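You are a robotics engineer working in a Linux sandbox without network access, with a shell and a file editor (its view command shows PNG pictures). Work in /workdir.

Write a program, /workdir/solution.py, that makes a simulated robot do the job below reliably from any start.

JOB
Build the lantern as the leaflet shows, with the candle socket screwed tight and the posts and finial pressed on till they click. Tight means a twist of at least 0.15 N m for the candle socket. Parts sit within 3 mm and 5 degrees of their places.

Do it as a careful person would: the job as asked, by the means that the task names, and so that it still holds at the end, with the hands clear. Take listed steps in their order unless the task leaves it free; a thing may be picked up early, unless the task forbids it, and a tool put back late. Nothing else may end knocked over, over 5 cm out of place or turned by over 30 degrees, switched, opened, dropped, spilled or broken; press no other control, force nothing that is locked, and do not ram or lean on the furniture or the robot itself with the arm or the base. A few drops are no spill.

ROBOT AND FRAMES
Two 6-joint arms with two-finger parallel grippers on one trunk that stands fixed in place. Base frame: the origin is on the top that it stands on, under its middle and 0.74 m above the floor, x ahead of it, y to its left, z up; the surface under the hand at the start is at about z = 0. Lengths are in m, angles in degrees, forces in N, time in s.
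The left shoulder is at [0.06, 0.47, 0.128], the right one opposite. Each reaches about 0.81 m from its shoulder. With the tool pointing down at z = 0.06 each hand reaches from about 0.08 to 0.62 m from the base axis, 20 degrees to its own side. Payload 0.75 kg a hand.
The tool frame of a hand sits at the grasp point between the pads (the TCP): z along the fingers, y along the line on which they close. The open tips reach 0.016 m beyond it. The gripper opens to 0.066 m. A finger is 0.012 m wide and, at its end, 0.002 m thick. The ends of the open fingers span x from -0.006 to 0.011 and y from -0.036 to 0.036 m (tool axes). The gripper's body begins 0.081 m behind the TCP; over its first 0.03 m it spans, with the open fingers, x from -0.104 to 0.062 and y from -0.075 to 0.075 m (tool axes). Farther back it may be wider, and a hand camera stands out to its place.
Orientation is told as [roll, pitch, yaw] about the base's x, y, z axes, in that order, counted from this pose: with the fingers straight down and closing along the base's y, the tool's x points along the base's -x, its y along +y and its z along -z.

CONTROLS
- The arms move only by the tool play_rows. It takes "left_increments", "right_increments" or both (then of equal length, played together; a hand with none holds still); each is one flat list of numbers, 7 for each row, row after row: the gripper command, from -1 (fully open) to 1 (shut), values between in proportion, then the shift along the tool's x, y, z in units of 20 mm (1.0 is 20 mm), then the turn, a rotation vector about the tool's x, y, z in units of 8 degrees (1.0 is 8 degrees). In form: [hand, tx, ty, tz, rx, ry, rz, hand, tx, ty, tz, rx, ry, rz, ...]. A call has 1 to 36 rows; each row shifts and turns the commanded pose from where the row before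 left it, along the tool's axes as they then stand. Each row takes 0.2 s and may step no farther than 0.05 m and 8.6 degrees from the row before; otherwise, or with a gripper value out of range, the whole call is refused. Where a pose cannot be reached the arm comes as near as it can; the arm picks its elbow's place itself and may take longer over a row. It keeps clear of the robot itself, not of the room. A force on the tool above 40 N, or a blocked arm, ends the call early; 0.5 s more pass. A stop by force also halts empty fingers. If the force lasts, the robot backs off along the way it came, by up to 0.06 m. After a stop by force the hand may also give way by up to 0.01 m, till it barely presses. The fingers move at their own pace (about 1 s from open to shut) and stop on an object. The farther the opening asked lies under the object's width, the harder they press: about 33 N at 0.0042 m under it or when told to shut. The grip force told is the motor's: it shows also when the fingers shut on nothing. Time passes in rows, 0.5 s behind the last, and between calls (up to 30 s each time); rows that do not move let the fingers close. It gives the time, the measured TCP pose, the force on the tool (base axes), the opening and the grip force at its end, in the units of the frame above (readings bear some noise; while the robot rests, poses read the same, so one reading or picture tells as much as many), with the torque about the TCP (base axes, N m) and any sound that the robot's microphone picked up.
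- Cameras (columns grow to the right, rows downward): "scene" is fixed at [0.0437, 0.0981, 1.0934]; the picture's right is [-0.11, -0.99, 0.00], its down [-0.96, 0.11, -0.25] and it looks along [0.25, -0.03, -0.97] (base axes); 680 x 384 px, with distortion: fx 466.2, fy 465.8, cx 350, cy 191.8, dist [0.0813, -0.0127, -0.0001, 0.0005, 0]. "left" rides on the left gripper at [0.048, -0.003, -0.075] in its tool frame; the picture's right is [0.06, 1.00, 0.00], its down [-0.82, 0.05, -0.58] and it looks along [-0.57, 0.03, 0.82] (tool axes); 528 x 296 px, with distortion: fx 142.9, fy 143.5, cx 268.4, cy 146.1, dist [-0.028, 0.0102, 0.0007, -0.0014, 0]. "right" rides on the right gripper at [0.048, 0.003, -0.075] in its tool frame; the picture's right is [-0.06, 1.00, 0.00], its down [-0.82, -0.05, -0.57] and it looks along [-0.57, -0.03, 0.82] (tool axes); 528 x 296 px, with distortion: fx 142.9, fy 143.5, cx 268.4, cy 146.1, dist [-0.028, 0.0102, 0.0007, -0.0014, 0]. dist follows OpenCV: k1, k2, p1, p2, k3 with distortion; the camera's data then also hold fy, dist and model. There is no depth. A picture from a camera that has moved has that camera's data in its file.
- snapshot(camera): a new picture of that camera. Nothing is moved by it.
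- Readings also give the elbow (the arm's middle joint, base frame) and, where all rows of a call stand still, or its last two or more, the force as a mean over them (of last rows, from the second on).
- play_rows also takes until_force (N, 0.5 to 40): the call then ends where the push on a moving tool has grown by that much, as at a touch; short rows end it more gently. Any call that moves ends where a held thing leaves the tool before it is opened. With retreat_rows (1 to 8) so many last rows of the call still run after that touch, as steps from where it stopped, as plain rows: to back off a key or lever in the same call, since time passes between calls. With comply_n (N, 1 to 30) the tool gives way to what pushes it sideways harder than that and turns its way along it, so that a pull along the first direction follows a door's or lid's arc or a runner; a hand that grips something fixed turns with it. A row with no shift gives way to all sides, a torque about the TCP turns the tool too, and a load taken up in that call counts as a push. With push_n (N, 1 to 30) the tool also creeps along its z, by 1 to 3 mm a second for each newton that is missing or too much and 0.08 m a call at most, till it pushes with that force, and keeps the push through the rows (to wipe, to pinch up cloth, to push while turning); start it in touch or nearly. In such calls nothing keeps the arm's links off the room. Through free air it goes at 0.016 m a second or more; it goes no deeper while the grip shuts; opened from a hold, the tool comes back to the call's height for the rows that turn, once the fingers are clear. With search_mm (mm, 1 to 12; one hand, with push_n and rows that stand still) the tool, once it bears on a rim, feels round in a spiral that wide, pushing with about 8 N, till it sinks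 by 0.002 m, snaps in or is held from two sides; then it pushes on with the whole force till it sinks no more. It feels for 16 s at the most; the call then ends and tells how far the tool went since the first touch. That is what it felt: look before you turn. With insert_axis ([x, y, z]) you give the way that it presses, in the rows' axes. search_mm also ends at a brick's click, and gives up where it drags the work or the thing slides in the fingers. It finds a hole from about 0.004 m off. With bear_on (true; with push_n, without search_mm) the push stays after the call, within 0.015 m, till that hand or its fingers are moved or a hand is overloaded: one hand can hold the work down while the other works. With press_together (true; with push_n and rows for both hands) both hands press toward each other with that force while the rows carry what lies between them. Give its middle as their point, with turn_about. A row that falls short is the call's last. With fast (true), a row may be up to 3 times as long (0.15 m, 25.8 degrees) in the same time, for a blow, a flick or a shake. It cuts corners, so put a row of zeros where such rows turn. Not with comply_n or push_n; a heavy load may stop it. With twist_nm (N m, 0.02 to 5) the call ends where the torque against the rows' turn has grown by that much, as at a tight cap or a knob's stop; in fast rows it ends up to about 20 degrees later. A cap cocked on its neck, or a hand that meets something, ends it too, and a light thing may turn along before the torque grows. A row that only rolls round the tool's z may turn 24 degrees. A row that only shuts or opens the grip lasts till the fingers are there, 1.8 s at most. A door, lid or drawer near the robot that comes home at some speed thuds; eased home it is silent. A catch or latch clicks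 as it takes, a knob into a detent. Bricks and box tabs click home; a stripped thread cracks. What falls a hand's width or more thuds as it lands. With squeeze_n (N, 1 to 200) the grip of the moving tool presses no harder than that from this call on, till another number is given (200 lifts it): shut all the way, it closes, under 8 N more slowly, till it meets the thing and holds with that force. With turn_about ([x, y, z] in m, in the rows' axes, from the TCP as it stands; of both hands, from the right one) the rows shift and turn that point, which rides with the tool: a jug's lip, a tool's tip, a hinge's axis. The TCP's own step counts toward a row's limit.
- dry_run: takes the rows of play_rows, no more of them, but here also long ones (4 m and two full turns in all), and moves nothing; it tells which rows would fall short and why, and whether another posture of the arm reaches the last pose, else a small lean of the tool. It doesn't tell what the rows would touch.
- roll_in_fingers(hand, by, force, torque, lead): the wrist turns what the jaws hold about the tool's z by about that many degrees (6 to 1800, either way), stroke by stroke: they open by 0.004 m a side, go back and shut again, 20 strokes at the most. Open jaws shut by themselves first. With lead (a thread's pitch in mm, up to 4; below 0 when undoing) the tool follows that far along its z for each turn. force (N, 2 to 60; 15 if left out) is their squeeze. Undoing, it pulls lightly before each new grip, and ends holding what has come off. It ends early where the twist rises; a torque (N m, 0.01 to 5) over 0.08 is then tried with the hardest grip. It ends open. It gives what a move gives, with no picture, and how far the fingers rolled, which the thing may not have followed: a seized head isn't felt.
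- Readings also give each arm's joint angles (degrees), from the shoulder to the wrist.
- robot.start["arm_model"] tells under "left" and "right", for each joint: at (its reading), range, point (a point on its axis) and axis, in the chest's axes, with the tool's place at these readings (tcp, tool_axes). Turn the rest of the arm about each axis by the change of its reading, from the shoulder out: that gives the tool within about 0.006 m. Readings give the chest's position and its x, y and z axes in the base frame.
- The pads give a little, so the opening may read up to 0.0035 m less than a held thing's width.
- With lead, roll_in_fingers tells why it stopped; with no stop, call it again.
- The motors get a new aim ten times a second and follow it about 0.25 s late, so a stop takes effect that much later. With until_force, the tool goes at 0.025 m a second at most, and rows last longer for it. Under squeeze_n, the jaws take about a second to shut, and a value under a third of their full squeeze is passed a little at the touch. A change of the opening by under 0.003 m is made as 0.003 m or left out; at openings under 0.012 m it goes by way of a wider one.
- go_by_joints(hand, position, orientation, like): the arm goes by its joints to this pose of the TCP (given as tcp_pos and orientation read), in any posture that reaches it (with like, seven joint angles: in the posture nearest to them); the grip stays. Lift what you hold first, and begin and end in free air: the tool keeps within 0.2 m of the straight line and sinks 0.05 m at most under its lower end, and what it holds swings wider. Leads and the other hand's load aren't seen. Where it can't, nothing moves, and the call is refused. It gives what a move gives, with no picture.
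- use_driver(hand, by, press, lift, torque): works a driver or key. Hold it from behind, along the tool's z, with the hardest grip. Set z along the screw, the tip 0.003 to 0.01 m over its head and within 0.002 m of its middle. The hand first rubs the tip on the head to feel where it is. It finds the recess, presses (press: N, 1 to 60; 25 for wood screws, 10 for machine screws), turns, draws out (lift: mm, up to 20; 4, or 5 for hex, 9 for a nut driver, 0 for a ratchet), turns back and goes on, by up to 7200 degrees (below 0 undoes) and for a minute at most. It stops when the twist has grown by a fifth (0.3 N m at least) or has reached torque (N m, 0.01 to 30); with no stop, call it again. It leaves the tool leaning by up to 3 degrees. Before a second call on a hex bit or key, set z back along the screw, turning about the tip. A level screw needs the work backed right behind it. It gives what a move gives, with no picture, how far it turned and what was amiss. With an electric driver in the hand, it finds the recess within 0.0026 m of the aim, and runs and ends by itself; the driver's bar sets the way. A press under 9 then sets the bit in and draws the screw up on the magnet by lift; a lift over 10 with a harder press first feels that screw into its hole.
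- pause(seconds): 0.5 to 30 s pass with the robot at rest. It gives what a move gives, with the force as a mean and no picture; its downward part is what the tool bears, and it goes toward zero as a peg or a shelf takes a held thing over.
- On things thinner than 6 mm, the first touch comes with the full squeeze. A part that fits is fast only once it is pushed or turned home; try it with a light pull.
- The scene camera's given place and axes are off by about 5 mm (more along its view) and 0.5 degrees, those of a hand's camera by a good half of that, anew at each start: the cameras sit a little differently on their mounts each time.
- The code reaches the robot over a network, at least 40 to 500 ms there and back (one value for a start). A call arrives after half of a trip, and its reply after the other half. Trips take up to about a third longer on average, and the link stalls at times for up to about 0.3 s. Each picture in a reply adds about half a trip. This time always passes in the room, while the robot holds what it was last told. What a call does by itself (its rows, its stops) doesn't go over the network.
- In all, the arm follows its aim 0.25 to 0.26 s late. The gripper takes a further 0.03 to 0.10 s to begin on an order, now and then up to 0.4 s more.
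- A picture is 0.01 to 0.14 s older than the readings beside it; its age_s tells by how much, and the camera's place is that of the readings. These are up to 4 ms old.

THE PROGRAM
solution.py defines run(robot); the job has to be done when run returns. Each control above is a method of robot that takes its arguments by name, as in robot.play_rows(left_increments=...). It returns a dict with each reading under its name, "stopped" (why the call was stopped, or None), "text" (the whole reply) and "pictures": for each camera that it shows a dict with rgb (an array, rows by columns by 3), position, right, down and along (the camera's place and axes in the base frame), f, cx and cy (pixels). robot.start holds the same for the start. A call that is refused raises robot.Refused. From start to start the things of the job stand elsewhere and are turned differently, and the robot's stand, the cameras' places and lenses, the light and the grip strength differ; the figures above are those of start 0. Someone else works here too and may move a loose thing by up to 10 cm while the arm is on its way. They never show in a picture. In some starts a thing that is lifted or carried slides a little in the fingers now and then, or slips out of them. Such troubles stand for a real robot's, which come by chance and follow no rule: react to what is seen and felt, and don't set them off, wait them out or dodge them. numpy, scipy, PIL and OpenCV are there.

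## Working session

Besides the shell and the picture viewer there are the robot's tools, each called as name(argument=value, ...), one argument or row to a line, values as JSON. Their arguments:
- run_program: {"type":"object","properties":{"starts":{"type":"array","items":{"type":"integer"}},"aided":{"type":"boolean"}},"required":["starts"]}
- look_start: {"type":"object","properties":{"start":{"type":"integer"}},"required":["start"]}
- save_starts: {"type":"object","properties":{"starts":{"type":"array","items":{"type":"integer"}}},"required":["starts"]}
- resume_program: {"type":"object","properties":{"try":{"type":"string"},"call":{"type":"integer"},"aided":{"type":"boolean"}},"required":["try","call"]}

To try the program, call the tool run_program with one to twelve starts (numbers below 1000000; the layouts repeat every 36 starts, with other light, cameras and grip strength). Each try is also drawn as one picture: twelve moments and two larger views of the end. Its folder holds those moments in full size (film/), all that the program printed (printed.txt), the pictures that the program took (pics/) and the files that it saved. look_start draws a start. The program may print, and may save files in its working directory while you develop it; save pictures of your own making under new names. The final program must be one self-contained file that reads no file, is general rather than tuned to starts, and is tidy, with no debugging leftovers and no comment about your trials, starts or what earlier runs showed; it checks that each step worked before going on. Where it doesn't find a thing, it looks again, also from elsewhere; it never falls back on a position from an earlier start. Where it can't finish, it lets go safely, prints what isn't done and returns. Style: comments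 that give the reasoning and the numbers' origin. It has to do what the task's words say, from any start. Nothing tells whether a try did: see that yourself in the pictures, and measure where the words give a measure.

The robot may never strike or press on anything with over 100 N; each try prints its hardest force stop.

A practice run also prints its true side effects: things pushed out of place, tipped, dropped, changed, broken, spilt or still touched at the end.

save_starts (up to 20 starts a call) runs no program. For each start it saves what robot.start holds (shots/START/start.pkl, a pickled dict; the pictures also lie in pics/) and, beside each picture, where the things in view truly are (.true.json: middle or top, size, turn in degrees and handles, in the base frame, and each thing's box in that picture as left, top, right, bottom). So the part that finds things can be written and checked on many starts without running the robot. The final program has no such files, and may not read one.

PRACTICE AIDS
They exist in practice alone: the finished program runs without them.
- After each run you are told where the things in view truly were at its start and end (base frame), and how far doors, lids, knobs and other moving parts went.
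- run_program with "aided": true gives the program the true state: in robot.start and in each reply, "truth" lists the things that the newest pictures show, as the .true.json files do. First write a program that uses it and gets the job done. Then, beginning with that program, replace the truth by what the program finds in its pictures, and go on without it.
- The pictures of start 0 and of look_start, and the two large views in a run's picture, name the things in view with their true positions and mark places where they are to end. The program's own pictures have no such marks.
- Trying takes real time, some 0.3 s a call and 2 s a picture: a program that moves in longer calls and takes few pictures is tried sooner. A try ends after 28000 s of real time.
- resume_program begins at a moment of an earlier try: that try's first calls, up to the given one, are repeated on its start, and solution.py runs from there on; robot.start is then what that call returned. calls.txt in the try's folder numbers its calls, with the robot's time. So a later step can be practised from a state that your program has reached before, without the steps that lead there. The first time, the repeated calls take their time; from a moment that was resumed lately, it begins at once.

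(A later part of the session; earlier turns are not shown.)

```bash
cd /workdir && cat src/60_find.py src/70_job.py src/dev.py src/exp.py
```

```text
# ---------------------------------------------------------------------------------- finding things

TABLE = np.array([(-0.06, -0.58), (0.60, 0.72)])     # corners of the top, as far as the arms work on it


def doubt(shift, tilt=0.0, yaw=0.0, rise=None):
    """A pose's uncertainty from mm across and up, and degrees of tilt and yaw."""
    return np.array([shift * MM] * 2 + [(shift if rise is None else rise) * MM] + [tilt * DEG] * 2 + [yaw * DEG])


def grid(area, step):
    """Points on the table at the middles of cells, about a step wide, that fill an area."""
    counts = np.ceil((area[1] - area[0]) / step - 1e-6).astype(int)
    cells = (np.array(list(np.ndindex(*counts))) + 0.5) / counts
    return np.pad(area[0] + cells * (area[1] - area[0]), ((0, 0), (0, 1)))


def area_round(point, reach):
    return np.clip(point[:2] + reach * np.array([[-1], [1]]), *TABLE)


class Search:
    """Looks for a body, with all that rides on it, in one picture."""

    def __init__(self, world, picture, body):
        self.world, self.picture, self.body = world, picture, body
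        self.family = world.family(body)
        # Pixels that show other known things, or lie on the picture's border, are covered.
        camera = world.camera(picture.camera)[0]
        columns, rows = np.meshgrid(*(np.arange(1, size, 3) for size in picture.size))
        rays = picture.rays(np.c_[columns.ravel(), rows.ravel()]) @ camera[:3, :3].T
        others = world.scene(without=[member for member, _ in self.family])
        mask = np.isfinite(first_hits(others, camera[:3, 3], rays)[0]).reshape(rows.shape)
        mask[[0, -1]], mask[:, [0, -1]] = True, True
        mask = cv2.resize(mask.astype(np.uint8), None, fx=3, fy=3, interpolation=cv2.INTER_NEAREST)
        self.covered = cv2.dilate(mask, np.ones((5, 5), np.uint8))
        # Most of the rest of the top is bare, which gives the table's colour in this light.
        tint, top = picture.tints(0.8), picture.pixels(carry(inverse(camera), grid(TABLE, 0.01)))[None]
        bare = sample(tint, top)[sample(self.covered, top, cv2.INTER_NEAREST) == 0]
        self.tint = tint - np.median(bare if len(bare) else tint.reshape(-1, 3), axis=0).astype(np.float32)

    def judge(self, frame, shifts):
        """The best few (likeness, pose) among a pose's shifts. A few edges weed out most of them."""
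        camera = self.world.camera(self.picture.camera)[0]
        edges = Edges(self.picture, camera, [(member.shape, local) for member, local in self.family], frame, [], -120)
        if np.sum(~edges.crease) < 10:
            return []
        edges.keep(self.world.random.permutation(len(edges)))
        for count, kept in ((16, 80), (120, 3)):
            some = copy.copy(edges)
            some.keep(slice(count))
            pixels = self.picture.pixels(some.seen + (shifts @ camera[:3, :3])[:, None])
            score = some.likeness(self.tint, self.covered, pixels, 1.6)
            best = np.argsort(-score)[:kept]
            shifts, score = shifts[best], score[best]
        return [(value, pose(shift) @ frame) for value, shift in zip(score, shifts)]

    def scan(self, area, rests):
        """Slides the outline over an area of the table in all its turns; the best places come first.
        It is drawn anew for each tile, as it changes with the angle of view."""
        eye, radius = self.world.camera(self.picture.camera)[0][:3, 3], self.body.shape.radius
        tile = min(0.22 if self.picture.camera == "scene" else 0.1, (area[1] - area[0]).max())
        found = []
        for centre, (rest, period) in itertools.product(grid(area, tile), rests):
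            pixel = np.linalg.norm(centre - eye) / self.picture.focal[0]
            shifts = grid(np.array([[-1, -1], [1, 1]]) * tile / 2, max(min(1.8 * pixel, radius / 7), 1.5 * MM))
            # From one turn to the next, the rim moves by some 6 px.
            for towards in np.arange(0, period + 1e-6, np.clip(6 * pixel / radius, 7 * DEG, 30 * DEG)):
                found += self.judge(pose(centre, turn(2, towards)) @ rest, shifts)
        return sorted(found, key=lambda entry: -entry[0])

    def place(self, area=TABLE, rests=None, refuted=(), least=0.55):
        """Fits the body at the best places in turn and leaves it at the best of them, if enough of
        its edges match there. Tells whether they did."""
        world, body = self.world, self.body
        before, tried = world.save(), []
        best, merit = before, 0
        for score, frame in self.scan(area, rests or body.rests):
            if score < 0.07 or len(tried) == 8:
                break
            if (any(miss(frame, other)[0] < 12 * MM and miss(frame, other)[1] < 20 * DEG for other in tried)
                    or any(miss(frame, other)[0] < 25 * MM for other in refuted)):
                continue
            tried.append(frame)
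            world.restore(before)
            world.put(body, frame, doubt(5, 0.05, np.clip(0.4 / body.shape.radius, 4, 15), 0.3))
            shares = [world.observe(self.picture, member, least=0.45) for member, _ in self.family]
            share = np.mean([share for share in shares if share is not None] or [0])
            fitted = sum(value for value, _ in self.judge(body.local, np.zeros((1, 3))))
            if share > least and share * fitted > merit:
                best, merit = world.save(), share * fitted
            Search.log.append((round(float(fitted), 2), round(float(share), 2), frame[:2, 3].round(3)))
        world.restore(best)
        return merit > 0
Search.log=[]
# ---------------------------------------------------------------------------------- the job

def tipped(degrees, height, middle=0):
    """A part's pose when tipped over about a point of its axis, so many mm up, that lies at a height."""
    return pose((0, 0, height * MM), turn(1, degrees * DEG)) @ pose((0, 0, -middle * MM))


class Job:
    def __init__(self, robot):
        self.robot = robot
        self.world = world = World(robot.start)
        self.arms = Arms(robot, world)
        upright, square = (np.eye(4), 0), (np.eye(4), 90 * DEG)
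        self.base = world.add("base", base_shape(), square)
        self.dish = world.add("dish", dish_shape(), upright, (tipped(180, 11.5), 0))
        self.socket = world.add("socket", socket_shape(), (tipped(90, 14.4, 19), 360 * DEG), upright, (tipped(180, 38.5), 0))
        self.candle = world.add("candle", candle_shape(), upright, (tipped(90, 9.8, 28), 360 * DEG))
        self.frame = world.add("frame", frame_shape(), square)
        self.roof = world.add("roof", roof_shape(), square)
        self.finial = world.add("finial", finial_shape(), (tipped(82, 13, 17), 360 * DEG), upright)
        self.holder = world.add("holder", holder_shape(), (np.eye(4), 180 * DEG))
        self.rack = world.add("rack", rack_shape(), (np.eye(4), 360 * DEG))
        self.shelves = world.add("shelves", shelves_shape(), upright)
        self.leaflet = world.add("leaflet", leaflet_shape(), (tipped(30, 0), 0))
        self.posts = [world.add(f"post{index}", post_shape(), (tipped(90, 11.6, 65), 360 * DEG)) for index in range(4)]
        self.panes = {colour: world.add(colour, pane_shape(colour), (tipped(90, 0, 64), 360 * DEG)) for colour in PANES}
        # Both lean a little in their slots, and may stand off their middles.
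        for post, slot in zip(self.posts, POST_SLOTS):
            world.put(post, pose((slot, 0, 24 * MM)), doubt(0.6, 0.5, 1, 0.3), self.holder)
        for pane, slot in zip(self.panes.values(), PANE_SLOTS):
            world.put(pane, pose((0, slot, 8 * MM)), np.array([1.5 * MM, 0.6 * MM, 0.3 * MM, 1.3 * DEG, 0.2 * DEG, 0.5 * DEG]), self.rack)
        self.fingers = world.add("fingers", None)

    # ------------------------------------------------------------------------------ looking

    def snapshot(self, camera):
        picture = Picture(camera, self.robot.snapshot(camera=camera)["pictures"][camera])
        if camera in HANDS:
            self.world.read_joints(camera, solve(camera, picture.given @ inverse(self.world.seat[camera])))
        return picture

    def see_fingers(self, picture):
        world, hand = self.world, picture.camera
        self.fingers.shape = finger_shape(world.width[hand])
        world.put(self.fingers, np.eye(4), doubt(0.25, 0.15, 0.15), hand)
        world.observe(picture, self.fingers, [OTHER[hand]])
        self.fingers.local = None

    def look(self, camera, *bodies):
        """Takes a picture and learns from the bodies in it; tells how well each one matched."""
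        picture = self.snapshot(camera)
        return {body: self.world.observe(picture, body) for body in bodies if body.local is not None}

    # ------------------------------------------------------------------------------ handling

    def plan(self, part, how, goals):
        plan = choose(self.world, part, how, goals)
        if plan.hand is None:
            raise Trouble(f"no grip takes the {part.name} to its place")
        return plan

    def take(self, plan, how):
        world, arms, hand, part = self.world, self.arms, plan.hand, plan.part
        arms.opening[hand] = how.opening
        arms.travel(hand, raised(world.pose(part) @ plan.grip, STANDOFF), world.pose(part) @ plan.grip)
        self.look(hand, self.base, part)
        arms.settle(hand, raised(world.pose(part) @ plan.grip, STANDOFF), 1.5 * MM)
        arms.free(arms.slide(hand, world.pose(part) @ plan.grip))
        self.look(hand, part)
        arms.grip(hand, 0, squeeze_n=how.squeeze)
        if not how.width - 4 * MM < world.width[hand] < how.width + 1.5 * MM:
            raise Trouble(f"the fingers shut to {world.width[hand] / MM:.1f} mm on the {part.name}")
        world.hand_over(part, hand, doubt(0.6, 0.6, 0.6))
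        arms.rise(hand, how.lift)

    def watch(self, part, stops):
        """Has the idle hand look at the foot of a held part. The holding hand's camera judges
        distance poorly, so a view across its own is best."""
        world, idle = self.world, OTHER[part.parent]
        marks = load_balls(part.shape, stops[1] @ part.local)[:, :3]
        marks = marks[marks[:, 2] < marks[:, 2].min() + 0.04]
        _, tool = lookout(world, idle, marks, stops, heading(stops[0][:3, 1]) + np.pi / 2)
        if tool is not None and miss(world.pose(idle), tool)[0] > 12 * MM:
            self.arms.opening[idle] = OPEN
            with contextlib.suppress(NoWay):
                self.arms.visit(idle, tool)

    def line_up(self, part, how, carrier, place, *marks):
        """Brings a held part to just over its place, by eye."""
        world, arms, hand = self.world, self.arms, part.parent

        def tool(height):
            return raised(world.pose(carrier) @ place, height) @ inverse(part.local)

        arms.travel(hand, tool(how.stroke + HOVER), tool(0))
        self.watch(part, [tool(0), tool(how.stroke), tool(STANDOFF)])
        world.loosen(part, 2 * SLIDING)
        for near in (2.0 * MM, 0.9 * MM):
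            for camera in (hand, OTHER[hand]):
                self.look(camera, self.base, *marks, part)
            arms.settle(hand, tool(how.stroke + 4 * MM), near, part.local[:3, 3])
        return tool

    def let_go(self, part, how, carrier):
        world, arms, hand = self.world, self.arms, part.parent
        world.hand_over(part, carrier, doubt(1, 1, 1))
        arms.grip(hand, how.opening)
        arms.rise(hand, STANDOFF)
        self.look(hand, self.base, part)

    def set_down(self, part, how, carrier, place, *marks):
        """Lowers a held part into its place. The soft arm presses with only some 0.5 N for each mm
        that it is kept short, so a part that lands on a rim does no harm and is lined up anew."""
        world, arms, hand = self.world, self.arms, part.parent
        for attempt in range(4):
            tool = self.line_up(part, how, carrier, place, *marks)
            for depth, step in ((how.stroke - 16 * MM, 3 * MM), (-2 * MM, 6 * MM)) if how.stroke > 0.03 else ((-2 * MM, 3 * MM),):
                arms.free(arms.slide(hand, tool(depth), step))
                short = world.pose(hand)[2, 3] - tool(max(depth, 0))[2, 3]
                print('   short %.1f' % (short / MM))
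                if short > 4.5 * MM:
                    break
            world.loosen(part, SLIDING)
            self.look(OTHER[hand], self.base, *marks, part)
            self.look(hand, self.base, *marks, part)
            if short <= 4.5 * MM:
                return
            arms.slide(hand, tool(how.stroke + HOVER), 12 * MM)
        raise Trouble(f"the {part.name} stops {short / MM:.0f} mm short of its place")

    def click(self, part):
        world, arms, hand = self.world, self.arms, part.parent
        for force in (10, 15, 20, 25, 30):
            heard = arms.press(hand, world.pose(part)[:3, 3], force).get("heard")
            if heard:
                break
        arms.press(hand, np.zeros(3), 0)
        return heard

    def fit(self, part, how, carrier, places, *marks):
        world = self.world
        plan = self.plan(part, how, [(cost, world.pose(carrier) @ place) for cost, place in places])
        place = inverse(world.pose(carrier)) @ plan.goal
        self.take(plan, how)
        self.set_down(part, how, carrier, place, *marks)
        return plan, place
# ======== DEV HOOKS ========
import pickle, os, time, json
SHORT={'lantern base':'base','drip dish':'dish','lantern candle':'candle','candle socket':'socket','roof finial':'finial','tin roof':'roof','top frame':'frame','post holder':'holder','pane holder':'rack','grooved post':'post'}
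DEV=dict(n=0,k=0,truth=None)
np.set_printoptions(linewidth=200,suppress=True,precision=1)
import builtins
def print(*a,**k):
    k.pop('flush',None)
    if os.path.exists('/workdir/NOTES.md') and '/runs/' in os.getcwd():
        with open('log.txt','a') as f: builtins.print(*a,file=f,**k)
    else: builtins.print(*a,**k)
class Spy:
    def __init__(s,robot): s.r=robot;s.start=robot.start;s.Refused=robot.Refused
    def __getattr__(s,name):
        def f(**k):
            DEV['n']+=1
            r=getattr(s.r,name)(**k)
            if 'truth' in r: DEV['truth']=r['truth']
            if name!='snapshot':
                h=k.get('hand') or ('left' if 'left_increments' in k else 'right')
                o={a:(np.round(b,2).tolist() if isinstance(b,list) else b) for a,b in k.items() if 'incre' not in a and a!='hand'}
                extra={a:b for a,b in r.items() if not any(t in a for t in('tcp_pos','orientation','force','torque','width','joint','elbow','chest','text','time','truth','pictures','stopped'))}
                print('  #%d t%.0f %s %s rows%d %s F%s w%.1f g%.0f %s %s'%(DEV['n'],r['time'],name[:4],h[0],len(k.get(h+'_increments',[]))//7,o or '',np.round(r.get(h+'_mean force',r[h+'_contact_force'])).astype(int),r[h+'_width']*1e3,r[h+'_grasp_force'],r['stopped'] or '',extra or ''))
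                with open('texts.txt','a') as t: t.write('#%d %s\n%s\n'%(DEV['n'],name,r['text']))
            return r
        return f
def state_of(job):
    w=job.world;nm=lambda p:p if p is None or isinstance(p,str) else '@'+p.name
    return dict(state=w.state.copy(),spread=w.spread.copy(),bodies={k:(nm(b.parent),b.local) for k,b in w.bodies.items()},joints=dict(w.joints),width=dict(w.width),
      arms={k:dict(getattr(job.arms,k)) for k in('aim','opening')},n=DEV['n'],k=DEV['k'],memo=getattr(job,'memo',None))
def restore(job,S):
    w=job.world;w.state,w.spread=S['state'].copy(),S['spread'].copy();w.joints.update(S['joints']);w.width.update(S['width'])
    for k,(p,l) in S['bodies'].items(): w.bodies[k].parent=w.bodies[p[1:]] if p and p[0]=='@' else p;w.bodies[k].local=l
    for k,v in S['arms'].items(): getattr(job.arms,k).update(v)
    if S.get('memo') is not None: job.memo=S['memo']
    DEV['n'],DEV['k']=S['n'],S['k']
def checkpoint(job,name):
    pickle.dump(state_of(job),open('cp_%s.pkl'%name,'wb'));print('== checkpoint',name,'call',DEV['n'],'cpu %.0f'%time.process_time(),flush=True)
_snap=Job.snapshot
def snap(self,camera):
    data=self.robot.snapshot(camera=camera)
    picture=Picture(camera,data['pictures'][camera])
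    if camera in HANDS: self.world.read_joints(camera,solve(camera,picture.given@inverse(self.world.seat[camera])))
    DEV['k']+=1;os.makedirs('looks',exist_ok=True)
    pickle.dump((camera,data['pictures'][camera],state_of(self),data.get('truth')),open('looks/%03d.pkl'%DEV['k'],'wb'))
    return picture
Job.snapshot=snap
_look=Job.look
def look(self,camera,*bodies,**k):
    w=self.world;before={b:(b.local.copy()) for b in bodies if b.local is not None}
    r=_look(self,camera,*bodies,**k)
    print('  look%d %s'%(DEV['k'],camera[0]),' '.join('%s:%s'%(b.name,'-' if v is None else '%.2f(%.1fmm %.1fd)'%(v,miss(before[b],b.local)[0]/MM,miss(before[b],b.local)[1]/DEG)) for b,v in r.items() if b in before))
    pickle.dump(state_of(self),open('looks/%03d_after.pkl'%DEV['k'],'wb'))
    return r
Job.look=look
def twist_txt(a,b): return '[%.1f %.1f %.1f]mm [%.1f %.1f %.1f]d'%(*(a[:3,3]-b[:3,3])/MM,*spin_of(a[:3,:3]@b[:3,:3].T)/DEG)
for _n in('travel','slide'):
    def _w(f,n):
        def g(self,hand,tool,*a,**k):
            n0=DEV['n'];r=f(self,hand,tool,*a,**k)
            if DEV['n']>n0: print('     %s err'%n,twist_txt(self.world.pose(hand),tool))
            return r
        return g
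    setattr(Arms,_n,_w(getattr(Arms,_n),_n))
_plan=Job.plan
def plan(self,part,how,goals,*a,**k):
    p=_plan(self,part,how,goals,*a,**k);lean=lambda T:int(round(np.arccos(np.clip(-T[2,2],-1,1))/DEG*(1 if T[2,0]<=1e-6 else -1)))
    print('PLAN',part.name,p.hand,'lean',lean(self.world.pose(part)@p.grip),lean(p.goal@p.grip),'cost %.1f'%p.cost);return p
Job.plan=plan

_arrive=Arms.arrive
def arrive(self,hand,route,tool,trust):
    _arrive(self,hand,route,tool,trust)
    if trust<1: print('     arrive err',twist_txt(self.world.pose(hand),tool))
Arms.arrive=arrive
# ======== EXPERIMENT ========
def truth_survey(job):
    import sys;sys.path.insert(0,'/workdir')
    import dev_env as D, feas
    i=int(os.getcwd().split('start')[-1].split('_')[0]);cwd=os.getcwd();os.chdir('/workdir');W=feas.world(i);os.chdir(cwd)
    w=job.world
    for k,b in W.bodies.items():
        w.put(w.bodies[k],W.pose(b),doubt(2,0.05,2,0.2) if k[:4]!='post' and k not in PANES else doubt(2,1,2,0.3))
    job.look('scene',job.base,job.frame,job.holder)
    base=w.pose(job.base)[:3,3]
    for h in HANDS:
        pic=job.snapshot(h);job.see_fingers(pic)
        job.look(h,job.base,job.frame,job.holder)
    job.arms.park('right')
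    for h,az in(('left',-1),('right',1)):
        for a,lean in((0,0),(60,25),(110,10),(60,45)):
            R=tool_axes(az*a*DEG,lean*DEG);p=base+(0,0,0.27 if lean<30 else .25)-0.12*np.array([R[0,2],R[1,2],0])+(0,-az*0.1,0)
            try: job.arms.travel(h,pose(p,R))
            except Trouble as e: print(e);continue
            job.look(h,job.base,job.frame,job.holder,job.dish,job.socket,job.finial,job.candle,job.roof,*job.posts,*job.panes.values())
        job.arms.park(h)
    print({h:(w.state[w.offset[h]]/DEG,w.state[w.foot[h]]*1e3) for h in HANDS})
def tell(*names):
    T=DEV['truth'] or [];T=list(T.values()) if isinstance(T,dict) else T
    B=[t for t in T if t['name']=='lantern base']
    for t in T:
        if any(n in t['name'] for n in names):
            c=np.array(t['centre'])
            if B:
                c=(c-np.array(B[0]['centre'])*(1,1,0))@turn(2,B[0]['yaw']*DEG)
                if abs(c[:2]).max()>.1: continue
            print('   TRUE',t['name'],c*1e3,'yaw',t['yaw']-(B[0]['yaw'] if B else 0),'tilt',t['tilt'],t['foot_top_z'],'base',B and (B[0]['centre'],B[0]['yaw']))
def report(job,part,carrier,place):
    print('  RESULT',part.name,twist_txt(job.world.pose(part),job.world.pose(carrier)@place));tell(part.name.rstrip('0123'))
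def s_dish(job):
    plan,place=job.fit(job.dish,DISH,job.base,turned(DISH_PLACE,ALL_ROUND));report(job,job.dish,job.base,place)
    job.let_go(job.dish,DISH,job.base);report(job,job.dish,job.base,place)
def s_stand(job):
    plan,place=job.fit(job.socket,LYING_SOCKET,job.base,sum((turned(P,ALL_ROUND) for P in PANE_PLACES),[]));report(job,job.socket,job.base,place)
    job.let_go(job.socket,LYING_SOCKET,job.base);report(job,job.socket,job.base,place)
def s_screw(job):
    a=job.arms;w=job.world
    plan,place=job.fit(job.socket,SOCKET,job.base,turned(raised(SOCKET_PLACE,3*MM),ALL_ROUND),job.dish);report(job,job.socket,job.base,place)
    h=plan.hand
    a.grip(h,SOCKET.opening);w.hand_over(job.socket,job.base,doubt(1,1,1));job.look(OTHER[h],job.base,job.socket)
    tool=w.pose(h)
    rolls=np.arange(-170,171,5)*DEG;Q=np.tile(w.joints[h],(len(rolls),1));Q[:,5]=rolls
    print((a.room(h).clearance(Q)*1e3).astype(int))
    def roll(by,step,**o):
        q=a.aim[h].copy();g=q.copy();g[5]+=SENSE[h]*by
        n=int(np.ceil(abs(by)/step));rows=[1-2*a.opening[h]/OPEN,0,0,0,0,0,by/n/(8*DEG)]*n
        r=a.call('play_rows',**{h+'_increments':rows},**o);a.aim[h]=w.joints[h] if r['stopped'] else g
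        print('     M',r[h+'_ft_torque'],'j6 %.0f'%(w.joints[h][5]/DEG),'tcp',w.pose(h)[:3,3]*1e3);return r
    for k in range(8):
        roll(-110*DEG-SENSE[h]*a.aim[h][5],20*DEG)
        a.grip(h,0,squeeze_n=200)
        r=roll(220*DEG,7*DEG,twist_nm=0.2)
        if r['stopped']: roll(25*DEG,2*DEG,twist_nm=0.2)
        a.grip(h,SOCKET.opening)
        w.loosen(job.socket,doubt(.3,.3,0,1));job.look(OTHER[h],job.base,job.socket);report(job,job.socket,job.base,place)
        if r['stopped']: break
    a.rise(h,STANDOFF);job.look(h,job.base,job.socket)
def s_candle(job):
    plan,place=job.fit(job.candle,CANDLE,job.socket,turned(CANDLE_PLACE,ALL_ROUND),job.socket);report(job,job.candle,job.socket,place)
    job.let_go(job.candle,CANDLE,job.socket);report(job,job.candle,job.socket,place)
def s_post(k):
    def f(job):
        w=job.world;base=w.pose(job.base);free=[X for X in POST_PLACES if not any(P.parent is job.base and miss(P.local,X)[0]<.01 for P in job.posts)]
        best=[min(((choose(w,P,POST,turned(base@X,SQUARE)).cost,i,j) for i,P in enumerate(job.posts) if P.parent is not job.base)) for j,X in enumerate(free)]
        print(best);_,i,j=max(best);P=job.posts[i]
        plan,place=job.fit(P,POST,job.base,turned(free[j],SQUARE));report(job,P,job.base,place)
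        job.click(P)
        job.let_go(P,POST,job.base);report(job,P,job.base,place)
    return f
def s_pane(c):
    def f(job):
        P=job.panes[c];w=job.world;base=w.pose(job.base)
        if not hasattr(job,'memo') or job.memo is None:
            C=np.array([[choose(w,job.panes[k],PANE,turned(base@X,SQUARE[::2])).cost for X in PANE_PLACES] for k in PANES_ROUND]);print(C)
            job.memo=int(np.argmin([sum(min(C[k,(k+r)%4],30) for k in range(4)) for r in range(4)]))
        front=job.memo
        plan,place=job.fit(P,PANE,job.base,turned(PANE_PLACES[(front+PANES_ROUND.index(c))%4],SQUARE[::2]),*job.posts);report(job,P,job.base,place)
        job.let_go(P,PANE,job.base);report(job,P,job.base,place)
    return f
def s_any(name,how,carrier,places,marks=lambda j:[],push=()):
    def f(job):
        P=getattr(job,name);C=getattr(job,carrier)
        plan,place=job.fit(P,how,C,places,*marks(job));report(job,P,C,place)
        if push: job.click(P)
        job.let_go(P,how,C);report(job,P,C,place)
    return f
STEPS=[('survey',truth_survey)]+[('post%d'%k,s_post(k)) for k in range(4)]
STEPS+=[(c,s_pane(c)) for c in PANES]+[('frame',s_any('frame',FRAME,'base',turned(FRAME_PLACE,SQUARE),lambda j:j.posts)),('roof',s_any('roof',ROOF,'frame',turned(ROOF_PLACE,SQUARE),lambda j:[j.frame])),
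  ('finial',s_any('finial',FINIAL,'roof',turned(FINIAL_PLACE,ALL_ROUND),lambda j:[j.roof],(10,20)))]
RESUME=None
def run(robot):
    robot=Spy(robot);steps=STEPS
    if RESUME:
        robot.start=pickle.load(open('/workdir/runs/%s/start.pkl'%RESUME[0],'rb'));job=Job(robot);restore(job,pickle.load(open('/workdir/runs/%s/cp_%s.pkl'%RESUME[:2],'rb')))
        steps=STEPS[[n for n,_ in STEPS].index(RESUME[2]):]
    else: job=Job(robot)
    pickle.dump({k:v for k,v in robot.start.items()},open('start.pkl','wb'))
    for name,f in steps:
        try: f(job)
        except Trouble as e:
            print('TROUBLE',name,e);builtins.print('TROUBLE',name,e)
            for c in('scene',)+HANDS: job.look(c,job.base)
            return
        checkpoint(job,name)
```

```bash
cd /workdir && cat tf.py feas.py dev_env.py lg.py lk.py rp.py; cat tr.py; ls runs | tail -12
```

```text
# test the finder on saved starts: python3 tf.py 0 1 2
from dev_env import *
def sym_err(n,A,B):
    c=(0,0,.018) if n in('socket','finial') else (0,0,0)
    d=np.linalg.norm(carry(A,c)[:2]-carry(B,c)[:2])/MM
    if n in('socket','finial'): return d,angle_between(A[:3,2],B[:3,2])/DEG
    per={'base':90,'frame':90,'roof':90,'holder':180,'rack':360}.get(n)
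    return d,0 if per is None else abs(((heading(A[:3,0])-heading(B[:3,0]))/DEG+per/2)%per-per/2)
import os
FAST=os.environ.get('FAST')
if __name__=='__main__':
  for i in map(int,sys.argv[1:]):
    class R: start=start(i)
    job=Job(R);w=job.world;pic=Picture('scene',R.start['pictures']['scene']);T=true_poses(truth(i));out=[]
    for b,area in((job.leaflet,np.array([(.38,-.1),(.6,.28)])),(job.shelves,0),(job.base,TABLE),(job.rack,TABLE),(job.holder,TABLE),(job.frame,TABLE),(job.roof,TABLE),(job.finial,TABLE),(job.socket,TABLE),(job.dish,TABLE),(job.candle,TABLE)):
        if b is job.shelves:
            if not job.leaflet.known: continue
            y=job.leaflet.local[1,3];area=np.array([(.46,y-.05),(.58,y+.05)])
        if b.name in('rack','holder') and b.name in T and FAST: w.put(b,T[b.name],doubt(8,0,1,0));[w.observe(pic,m) for m,_ in w.family(b)];continue
        Search.log.clear();t=time.time();ok=Search(w,pic,b).place(area,b.rests[:1],least=.4 if b is job.shelves else .55)
        L=sorted(Search.log,key=lambda l:-l[0]*l[1])
        e='none' if not ok else '%.0fmm %.0fd'%sym_err(b.name,w.pose(b),T[b.name]) if b.name in T else str(w.pose(b)[:2,3].round(3))
        bad=not ok or (b.name in T and sym_err(b.name,w.pose(b),T[b.name])[0]>32)
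        out.append('%s%s'%(b.name[:3],'!%s%s'%(e,[l[:2] for l in L[:1]]) if bad else '(%.0f|%.0f)'%(100*L[0][0]*L[0][1],100*next((l[0]*l[1] for l in L if np.linalg.norm(l[2]-L[0][2])>.03),0))))
    print(i,' '.join(out),flush=True)
    im=draw(w,pic,[b for b in w.bodies.values() if b.known],s=2)
    cov=Search(w,pic,job.fingers).covered[:pic.size[1],:pic.size[0]];cov=cv2.resize(cov,im.shape[1::-1],interpolation=0)
    im[cv2.morphologyEx(cov,cv2.MORPH_GRADIENT,np.ones((2,2)))>0]=(255,0,0)
    cv2.imwrite('v/f%d.png'%i,im[...,::-1])
from dev_env import *
import os
def lean_of(T): 
    z=T[:3,2];l=np.arccos(-z[2])/DEG;return int(round(l*(1 if T[2,0]<=1e-6 else -1)))
def world(i):
    f=f'shots/{i}/world.pkl'
    S=start(i);W=true_world(S,truth(i))
    if os.path.exists(f):
        add_furniture(W);P=pickle.load(open(f,'rb'))
        for k in P: W.put(W.bodies[k],P[k],[.003]*2+[0]*4)
    else:
        pic=Picture('scene',S['pictures']['scene']);[W.observe(pic,W.bodies[k]) for k in('base','frame') if k in W.bodies]
        print(add_furniture(W,pic),end=' ');pickle.dump({k:W.pose(W.bodies[k]) for k in('shelves','leaflet')},open(f,'wb'))
    return W
if __name__=='__main__':
  for i in map(int,sys.argv[1:]):
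    W=world(i);B=W.bodies;out=[];t=time.time()
    print(i,W.pose(B['shelves'])[:2,3].round(3),W.pose(B['leaflet'])[:2,3].round(3),end=' ')
    if 'base' not in B: print('nobase');continue
    base=W.pose(B['base'])
    def do(name,how,goals,final=None,keep=True):
        if name not in B: out.append(name[:3]+':?');return 0
        p=choose(W,B[name],how,goals)
        if keep: out.append('%s:%s'%(name[:3],'XXX' if p.hand is None else '%s%d/%d(%.1f)'%(p.hand[0],lean_of(W.pose(B[name])@p.grip),lean_of(p.goal@p.grip),p.cost)))
        B[name].local=p.goal if p.hand else goals[0][1]
        return p.cost
    do('dish',DISH,turned(base@DISH_PLACE,ALL_ROUND))
    do('socket',LYING_SOCKET,sum((turned(base@P,ALL_ROUND) for P in PANE_PLACES),[]))
    do('socket',SOCKET,turned(base@SOCKET_PLACE,ALL_ROUND))
    do('candle',CANDLE,turned(base@SOCKET_PLACE@CANDLE_PLACE,ALL_ROUND))
    for k in range(4): do('post%d'%k,POST,turned(base@POST_PLACES[k],SQUARE))
    if all(k in B for k in PANES):
        home={k:B[k].local for k in PANES};costs=[]
        front=int(np.argmin([(base@P)[0,3] for P in PANE_PLACES]))
        for r in list(range(4))+[None]:
            for k in PANES: B[k].local=home[k]
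            rr=np.argmin(costs) if r is None else r
            c=sum(do(k,PANE,turned(base@PANE_PLACES[(front+rr+PANES_ROUND.index(k))%4],SQUARE[::2]),keep=r is None) for k in PANES)
            if r is not None: costs.append(c)
        out.append(str(np.round(costs,0)))
    do('frame',FRAME,turned(base@FRAME_PLACE,SQUARE))
    do('roof',ROOF,turned(base@FRAME_PLACE@ROOF_PLACE,SQUARE))
    do('finial',FINIAL,turned(base@FRAME_PLACE@ROOF_PLACE@FINIAL_PLACE,ALL_ROUND))
    print(' '.join(out),'%.0fs'%(time.time()-t),flush=True)
import glob as _g, pickle, sys, time
for _f in sorted(_g.glob('/workdir/src/[0-9]*.py')): exec(compile(open(_f).read(),_f,'exec'))
from mont import mont
from tr import truth,start
np.set_printoptions(linewidth=200,suppress=True,precision=4)
def draw(W,pic,bodies,s=3,crop=None,gamma=0.8,scene=None,flip=True,box=False):
    im=cv2.resize((255*(pic.rgb/255.)**gamma).astype(np.uint8),None,fx=s,fy=s,interpolation=cv2.INTER_CUBIC)
    allp=[]
    for b in bodies:
        if b.local is None: continue
        e=Edges(pic,W.camera(pic.camera)[0],[(b.shape,np.eye(4))],W.pose(b),scene or W.scene())
        for u,sg,cr in zip(e.pixel,e.signed,e.crease):
            cv2.circle(im,tuple(np.round(((u+0.5)*s-0.5)*8).astype(int)),9,(0,255,0) if sg else (0,255,255) if cr else (255,0,255),-1,cv2.LINE_AA,3);allp.append(u)
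    if box and allp:
        c=(np.min(allp,0)+np.max(allp,0))/2;x0,y0=np.clip(c-box/2,0,pic.size-box).astype(int);crop=(x0,y0,x0+box,y0+box)
    if crop: im=im[crop[1]*s:crop[3]*s,crop[0]*s:crop[2]*s]
    return im[::-1,::-1] if flip and pic.camera!='scene' else im

def qof(r,h): return np.radians(np.array(r[h+'_joint angles'])[[0,1,3,4,5,6]])
SHORT={'lantern base':'base','drip dish':'dish','lantern candle':'candle','candle socket':'socket','roof finial':'finial','tin roof':'roof','top frame':'frame','post holder':'holder','pane holder':'rack','grooved post':'post'}
def shape_of(n):
    if n.startswith('post'): return post_shape()
    if n in('red','green','blue','yellow'): return pane_shape(n)
    return globals()[n+'_shape']()
def true_poses(T):
    if isinstance(T,dict): T=list(T.values())
    out={};k=0
    for t in T:
        n=SHORT.get(t['name'],t['name'].split()[0]);c=np.array(t['centre']);R=turn(2,t['yaw']*DEG);z0=t['foot_top_z'][0]
        if n in('tack','leaflet') or n not in list(SHORT.values())+['red','green','blue','yellow']: continue
        if n=='post': n='post%d'%k;k+=1;z0+=0.014
        if n in('socket','finial'):
            R=turn(2,t['yaw']*DEG+LYING[n])@turn(1,t['tilt']*DEG);out[n]=pose(c-R[:,2]*t['size'][2]/2,R)
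        else: out[n]=pose([c[0],c[1],z0],R)
    C=[out[k] for k in('green','blue','red','yellow') if k in out]
    if 'rack' not in out and len(C)==4: out['rack']=pose(np.mean([c[:3,3] for c in C],0)*(1,1,0),C[0][:3,:3])
    P=[out['post%d'%i] for i in range(k)]
    if 'holder' not in out and k==4: out['holder']=pose(np.mean([c[:3,3] for c in P],0)*(1,1,0),turn(2,heading(P[3][:3,3]-P[0][:3,3])))
    if 'holder' in out and k<4:
        for i in range(4): out['post%d'%i]=out['holder']@pose([POST_SLOTS[i],0,0.024])
    return out
LYING={'socket':np.pi,'finial':np.pi}
def true_world(S,T,sig=(.5*MM,.5*MM,.3*MM,.1*DEG,.1*DEG,.4*DEG)):
    W=World(S)
    for n,P in true_poses(T).items(): W.put(W.add(n,shape_of(n)),P,sig)
    return W
def set_arm(W,r,pic=None):
    for h in HANDS:
        P=read_pose(r,h)
        if pic is not None and pic.camera==h: P=pic.given@inverse(W.seat[h])
        W.read_joints(h,solve(h,P));W.width[h]=r[h+'_width']
def add_furniture(W,pic=None):
    b=W.add('shelves',shelves_shape());l=W.add('leaflet',leaflet_shape())
    if pic is None: return
    def scan(body,frames,sig):
        best=(-1,None)
        for F in frames:
            W.put(body,F,sig);e=Edges(pic,W.camera('scene')[0],[(body.shape,np.eye(4))],F,W.scene())
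            if len(e)<30: continue
            e.keep(np.random.permutation(len(e))[:200])
            g=np.arange(-.026,.027,.002);tr=np.array([(x,y,0,0,0,0) for x in g for y in g])
            s=e.score(pic.tint,e.pixel+np.einsum('nij,tj->tni',e.motion,tr),1.25)
            if s.max()>best[0]: best=(s.max(),nudged(F,tr[s.argmax()]))
        W.put(body,best[1],sig);return best[0]
    a=scan(l,[pose([x,y,0],turn(2,a*DEG)@turn(1,30*DEG)) for x in np.arange(.35,.61,.05) for y in np.arange(-.05,.26,.05) for a in(-3,0,3)],[.003,.003,0,0,0,.02])
    c=scan(b,[pose([x,y,0]) for x in(.49,.54,.59) for y in np.arange(-.05,.21,.05)],[.003,.003,0,0,0,0])
    return a,c
import sys,re
# lg.py RUN_START from_cp [to_cp] : compact log
r='runs/%s_start%s/log.txt'%tuple(sys.argv[1].split('_'));L=open(r).read().split('\n')
a=0 if sys.argv[2]=='-' else next(i for i,l in enumerate(L) if sys.argv[2] in l)
b=next((i for i,l in enumerate(L) if i>a and len(sys.argv)>3 and sys.argv[3] in l),len(L))
out=[]
for l in L[a:b+1]:
    if 'arrive err' in l or (re.search(r'play . rows5  ',l) and 'stop' not in l): continue
    l=re.sub(r' \w+:-','',l);l=l.replace('(0.0mm 0.0d)','').replace(' play','').replace('mm ',' ').replace('rows','r')
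    if ' err ' in l and out: out[-1]+=' '+l.strip()
    else: out.append(l.strip())
print('\n'.join(l[:220] for l in out))
# python3 lk.py RUN n1,n2,... body1,body2 [box] [after]
from dev_env import *
exec(open('src/dev.py').read())
def load(run,n,after=False):
    class R:
        start=pickle.load(open(run+'/start.pkl','rb'));Refused=Exception
    job=Job(R);cam,data,S,T=pickle.load(open(run+'/looks/%03d.pkl'%n,'rb'))
    if after and os.path.exists(run+'/looks/%03d_after.pkl'%n): S=pickle.load(open(run+'/looks/%03d_after.pkl'%n,'rb'))
    restore(job,S);return job,Picture(cam,data),T
def rundir(x): return 'runs/%s_start%s'%tuple(x.split('_')) if '_' in x else sorted(_g.glob('runs/%s*'%x))[0]
import glob as _g
if __name__=='__main__':
    run=rundir(sys.argv[1]);ims=[];ns=[int(x) for x in sys.argv[2].split(',')];box=int(sys.argv[4]) if len(sys.argv)>4 else 0
    for n in ns:
        job,pic,T=load(run,n,not(len(sys.argv)>5 and sys.argv[5]=='b'));w=job.world
        B=[w.bodies[b] for b in sys.argv[3].split(',') if b in w.bodies]
        s=max(1,min(6,(1800//min(len(ns),3))//box)) if box else (3 if len(ns)==1 else 2)
        im=draw(w,pic,B,s=s,box=False,flip=False)
        if box:
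            b=B[-1];c=pic.pixels(carry(inverse(w.camera(pic.camera)[0])@w.pose(b),np.vstack(b.shape.corners).mean(0)))
            x0,y0=np.clip(c-box/2,0,pic.size-box).astype(int);im=im[y0*s:(y0+box)*s,x0*s:(x0+box)*s]
        ims.append(im[::-1,::-1] if pic.camera!='scene' else im)
    mont(ims,'v/a.png',cols=min(len(ns),3) if box else 1 if len(ns)<3 else 2,s=1 if box or len(ns)<3 else 0.85,labels=ns)
# replay of logged looks with the present filter; errors of held parts against the truth
from dev_env import *
import re,os,glob as _g
exec(open('src/dev.py').read())
def tp(T,name,near):
    T=list(T.values()) if isinstance(T,dict) else T
    c=[np.array(t['centre']) for t in T if SHORT.get(t['name'],t['name'].split()[0])==name.rstrip('0123')]
    return min(c,key=lambda x:np.linalg.norm(x-near)) if c else None
MID=dict(base=26,dish=6,socket=19.5,candle=30.5,post=63.5,frame=6.5,roof=39.5,finial=17,**{c:64 for c in PANES})
def centre(w,b): return carry(w.pose(b),[0,0,MID[b.name.rstrip('0123')]*MM])
def inh(b):
    L=b.local;k=np.argmax(abs(L[1,:2]));n=L[:3,k]*np.sign(L[1,k]);return (L[:3,3]@n)/MM,n[2]/DEG,-n[0]/DEG
def replay(run,verbose=False,upto=999,keep=None):
    class R: start=pickle.load(open(run+'/start.pkl','rb'));Refused=Exception
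    job=Job(R);w=job.world;L={int(m[1]):re.findall(r'(\w+):',m[2]) for m in re.finditer(r'look(\d+) . (.*)',open(run+'/log.txt').read())}
    P_={int(m[1])+d for m in re.finditer(r'short (?:[4-9]|\d\d)\.\d\n  look(\d+)',open(run+'/log.txt').read()) for d in(0,1)}
    n=len(_g.glob(run+'/looks/???.pkl'));errs=[];prev=None;baseT=None
    for k in range(1,min(n,upto)+1):
        cam,data,S,T=pickle.load(open(run+'/looks/%03d.pkl'%k,'rb'));pic=Picture(cam,data)
        if k==1:
            P={x:l for x,(p,l) in S['bodies'].items() if l is not None}
            for x,l in P.items():
                if x[:4]!='post' and x not in PANES: w.put(w.bodies[x],l,doubt(2,0.05,2,0.2))
            for grp,par in((job.posts,job.holder),(list(job.panes.values()),job.rack)):
                slots=[b.local for b in grp]
                for b in grp:
                    l=min(slots,key=lambda s:miss(w.pose(par)@s,P[b.name])[0]);b.local=l
        else:
            for x,(p,l) in S['bodies'].items():
                if l is not None and x!='fingers' and p!=prev['bodies'][x][0]:
                    if p in HANDS:
                        how=POST if x[:4]=='post' else PANE if x in PANES else {'dish':DISH,'candle':CANDLE,'socket':SOCKET if prev['bodies'][x][0] else LYING_SOCKET}[x]
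                        g0=inverse(w.pose(w.bodies[x]))@w.pose(p);g=min((g for _,g in how.grips),key=lambda g:miss(g,g0)[0]*10+miss(g,g0)[1])
                        if w.bodies[x].turned and how is LYING_SOCKET: g=min((pose(axes=turn(2,a))@g for _,g in how.grips for a in ALL_ROUND),key=lambda g:miss(g,g0)[0]*10+miss(g,g0)[1])
                        w.clasp(w.bodies[x],p,g,TUNE.get('wob',.15)*DEG*(8 if x=='dish' else 1));continue
                    w.hand_over(w.bodies[x],w.bodies[p[1:]] if p and p[0]=='@' else p,doubt(.6,.6,.6) if p in HANDS else doubt(1,1,1))
                    b=w.bodies[x]
                    if p=='@base' and x[:4]=='post':
                        w.put(b,min((X for P in POST_PLACES for _,X in turned(P,SQUARE)),key=lambda X:miss(X,b.local)[0]+miss(X,b.local)[1]),np.zeros(6),job.base);b.fast=True
                        w.loosen(job.base,doubt(1,0,1,0))
        for h in HANDS: w.read_joints(h,S['joints'][h]);w.width[h]=S['width'][h]
        prev=S
        if cam!='scene' and any(b.parent in HANDS and b.local is not None for b in w.bodies.values()): w.loosen(job.base,TUNE.get('bl',0.3)*doubt(1,0,1,0))
        if k not in L: job.see_fingers(pic);continue
        if k in P_:
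            w.loosen(job.base,doubt(1.5,0,1,0));[w.loosen(b,SLIDING) for b in w.bodies.values() if b.parent in HANDS and b.local is not None];continue
        out=[]
        for x in L[k]:
            b=w.bodies[x];b0=b.local.copy()
            if b.fast: continue
            if b.parent in HANDS and cam!=b.parent: 
                w.loosen(b,TUNE.get('loose',0.3)*SLIDING);r=w.track(pic,b,4*SLIDING)
            elif b.parent in HANDS: r=w.observe(pic,b)
            elif x=='base': r=w.track(pic,b,doubt(3,0,2,0))
            else: r=w.observe(pic,b)
            if r is not None: out.append('%s:%.2f(%.1f)'%(x,r,miss(b0,b.local)[0]/MM))
        t=tp(T,'base',centre(w,job.base));baseT=t if t is not None else baseT
        held=[b for b in w.bodies.values() if b.parent in HANDS and b.local is not None]
        for b in held:
            t=tp(T,b.name,centre(w,b))
            if t is not None and baseT is not None:
                e=(centre(w,b)-centre(w,job.base))-(t-baseT);e=e@w.pose(b.parent)[:3,:3] if 0 else e
                y=w.pose(b.parent)[:3,1];x=np.cross(y,UP);e=np.array([e@x,e@y,e[2]]);errs.append((k,cam==b.parent,b.name,e/MM));out.append('ERR %s'%(e/MM)+(' inhand y%.2f rx%.2f rz%.2f'%inh(b) if not b.turned else ''))
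        if keep is not None:
            for b in w.bodies.values():
                if b.known and cam!='scene': keep.append((pic,w.camera(cam)[0],w.scene(without=[b]),w.pose(b),b.name,(run,k),b.parent))
        if verbose: builtins.print(k,cam[0],' '.join(out))
    return job,errs
RUNS=['runs/018_start%d'%i for i in(2,5,14,23)]+['runs/016_start2']
def summary(runs=RUNS):
    E=[e for r in runs for e in replay(r,upto={'5':69,'23':40}.get(r.split('start')[1],999))[1]]
    for name,sel in(('post',lambda n:n[:4]=='post'),('pane',lambda n:n in PANES),('other',lambda n:n[:4]!='post' and n not in PANES)):
        A=np.array([e[3] for e in E if sel(e[2])])
        if len(A): builtins.print(' ',name,len(A),'med',np.median(abs(A),0).round(2),'p90',np.percentile(abs(A),90,axis=0).round(2),'max',abs(A).max(0).round(1),'mean',A.mean(0).round(2))
np.set_printoptions(precision=2)
if __name__=='__main__':
    for a in sys.argv[2:]: k,v=a.split('=');TUNE[k]=eval(v)
    if sys.argv[1]=='all': builtins.print(sys.argv[2:]);summary()
    else: replay('runs/%s_start%s'%tuple(sys.argv[1].split('_')),True)
import json,pickle,numpy as np
def truth(i):
    T=[]
    for c in ['scene','left','right']:
        for t in json.load(open(f'/workdir/shots/{i}/pics/000_{c}.true.json'))['things']:
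            if not any(u['name']==t['name'] and u['centre']==t['centre'] for u in T): T.append(t)
    return T
def start(i): return pickle.load(open(f'/workdir/shots/{i}/start.pkl','rb'))
015_start2
016_start2
017_start14
017_start17
017_start2
017_start20
017_start23
017_start5
018_start14
018_start2
018_start23
018_start5
```

View /workdir/start0/pics/000_scene.png

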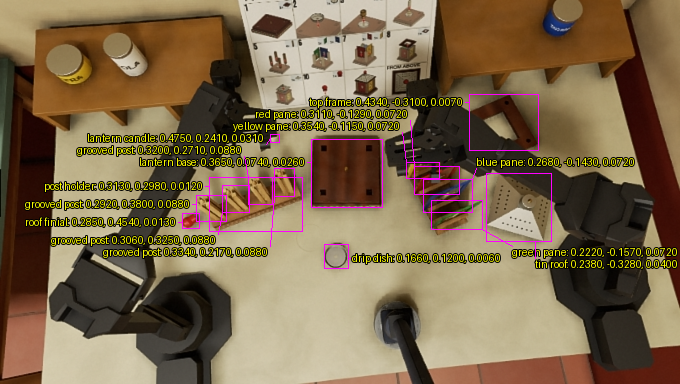

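```bash
cd /workdir && cp -r src src_ctx6 && grep -h -o "stopped[^\n]*" runs/01*/texts.txt runs/00*/printed.txt 2>/dev/null | sed 's/[0-9.]\+/N/g' | cut -c1-170 | sort | uniq -c | sort -rn | head; python3 lg.py 016_2 'checkpoint stand' 'checkpoint screw' | tail -42 | cut -c1-200; grep -n "  M " runs/016_start2/log.txt
```

```text
      8 stopped i
      2 stopped', 'text', 'time', 'left_tcp_pos', 'left_orie
      1 stopped': No
      1 stopped', 'text', 'take
TRUE candle socket [ 0.  0. 60.] yaw 37.0 tilt 0 [0.04, 0.079] base ([0.183, 0.167, 0.026], 34.0)
#91 t204 l r11  F[0 2 2] w42.2 g0
M [-0.07, -0.01, -0.12] j6 109 tcp [181.6318 166.2304  75.1044]
#92 t206 l r3 {'squeeze_n': 200} F[0 0 2] w26.4 g33
#93 t217 l r32 {'twist_nm': 0.2} F[-1  4  2] w26.2 g34
M [-0.1, -0.01, 0.17] j6 -110 tcp [182.1382 166.2279  74.602 ]
#94 t219 l r3  F[-2  4  1] w42.2 g0
look40 r base:0.95 socket:1.00(0.6 0.3d)
RESULT socket [0.5 -0.2 -0.3] [-1.1 -0.6 0.1]d
TRUE candle socket [ 0.  0. 59.] yaw -186.0 tilt 0 [0.04, 0.079] base ([0.183, 0.167, 0.026], 34.0)
#96 t222 l r11  F[ 1 -3  0] w42.2 g0
M [0.09, -0.03, -0.1] j6 109 tcp [182.0405 165.729   74.4074]
#97 t224 l r3 {'squeeze_n': 200} F[-1  1  0] w26.9 g33
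#98 t234 l r32 {'twist_nm': 0.2} F[ 1 -4  2] w26.2 g33
M [0.24, -0.08, 0.07] j6 -110 tcp [181.8349 166.326   73.9014]
#99 t237 l r3  F[ 0 -1  1] w42.2 g0
look41 r base:0.97 socket:0.71(1.0 0.2d)
RESULT socket [0.6 -0.2 -1.3] [-0.9 -0.7 0.1]d
TRUE candle socket [ 0.  0. 59.] yaw -50.0 tilt 0 [0.039, 0.078] base ([0.183, 0.167, 0.026], 34.0)
#101 t241 l r11  F[-1  2  0] w42.2 g0
M [-0.04, -0.02, -0.12] j6 109 tcp [181.1261 167.2228  73.995 ]
#102 t242 l r3 {'squeeze_n': 200} F[0 0 1] w27.0 g33
#103 t252 l r32 {'twist_nm': 0.2} F[ 2 -4  0] w26.2 g33
M [0.19, -0.05, 0.1] j6 -110 tcp [181.5365 166.7232  73.7031]
#104 t255 l r3  F[ 0 -1  1] w42.2 g0
look42 r base:0.97 socket:0.86(0.6 0.2d)
RESULT socket [0.4 -0.1 -1.8] [-0.7 -0.8 0.1]d
TRUE candle socket [ 0.  0. 58.] yaw 84.0 tilt 0 [0.039, 0.078] base ([0.182, 0.167, 0.026], 34.0)
#106 t259 l r11  F[ 0 -1  1] w42.2 g0
M [0.13, -0.05, -0.09] j6 109 tcp [181.2334 166.5242  73.7051]
#107 t261 l r3 {'squeeze_n': 200} F[-1  1  0] w26.9 g33
#108 t271 l r32 {'twist_nm': 0.2} F[0 0 1] w26.2 g33 stopped in row 30 (left hand): the torque grew by the amount asked; the commanded pose is now the measured one
M [-0.05, 0.03, -0.36] j6 -92 tcp [181.1353 166.9189  73.3035]
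#109 t273 l r13 {'twist_nm': 0.2} F[1 0 1] w26.2 g33 stopped in row 3 (left hand): the torque grew by the amount asked; the commanded pose is now the measured one
M [-0.05, 0.0, -0.39] j6 -94 tcp [181.1425 166.8158  73.3087]
#110 t275 l r3  F[0 0 1] w42.2 g0
look43 r base:0.98 socket:1.00(0.4 0.5d)
RESULT socket [0.4 -0.4 -1.5] [-1.2 -0.9 0.1]d
TRUE candle socket [ 0.  0. 57.] yaw -126.0 tilt 0 [0.038, 0.077] base ([0.182, 0.167, 0.026], 34.0)
#112 t278 l r6  F[ 1  0 -5] w42.2 g0 slide err [-0.3 1.5 -1.0] [0.2 -0.1 1.2]d
look44 l base:0.90 socket:0.72(0.1 0.8d)
== checkpoint screw call 113 cpu 11
140:     M [-0.1, -0.09, -0.15] j6 109 tcp [181.6413 165.509   75.6053]
143:     M [-0.01, -0.03, 0.15] j6 -109 tcp [182.0359 166.0314  75.4067]
149:     M [-0.07, -0.01, -0.12] j6 109 tcp [181.6318 166.2304  75.1044]
152:     M [-0.1, -0.01, 0.17] j6 -110 tcp [182.1382 166.2279  74.602 ]
158:     M [0.09, -0.03, -0.1] j6 109 tcp [182.0405 165.729   74.4074]
161:     M [0.24, -0.08, 0.07] j6 -110 tcp [181.8349 166.326   73.9014]
167:     M [-0.04, -0.02, -0.12] j6 109 tcp [181.1261 167.2228  73.995 ]
170:     M [0.19, -0.05, 0.1] j6 -110 tcp [181.5365 166.7232  73.7031]
176:     M [0.13, -0.05, -0.09] j6 109 tcp [181.2334 166.5242  73.7051]
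179:     M [-0.05, 0.03, -0.36] j6 -92 tcp [181.1353 166.9189  73.3035]
181:     M [-0.05, 0.0, -0.39] j6 -94 tcp [181.1425 166.8158  73.3087]
```

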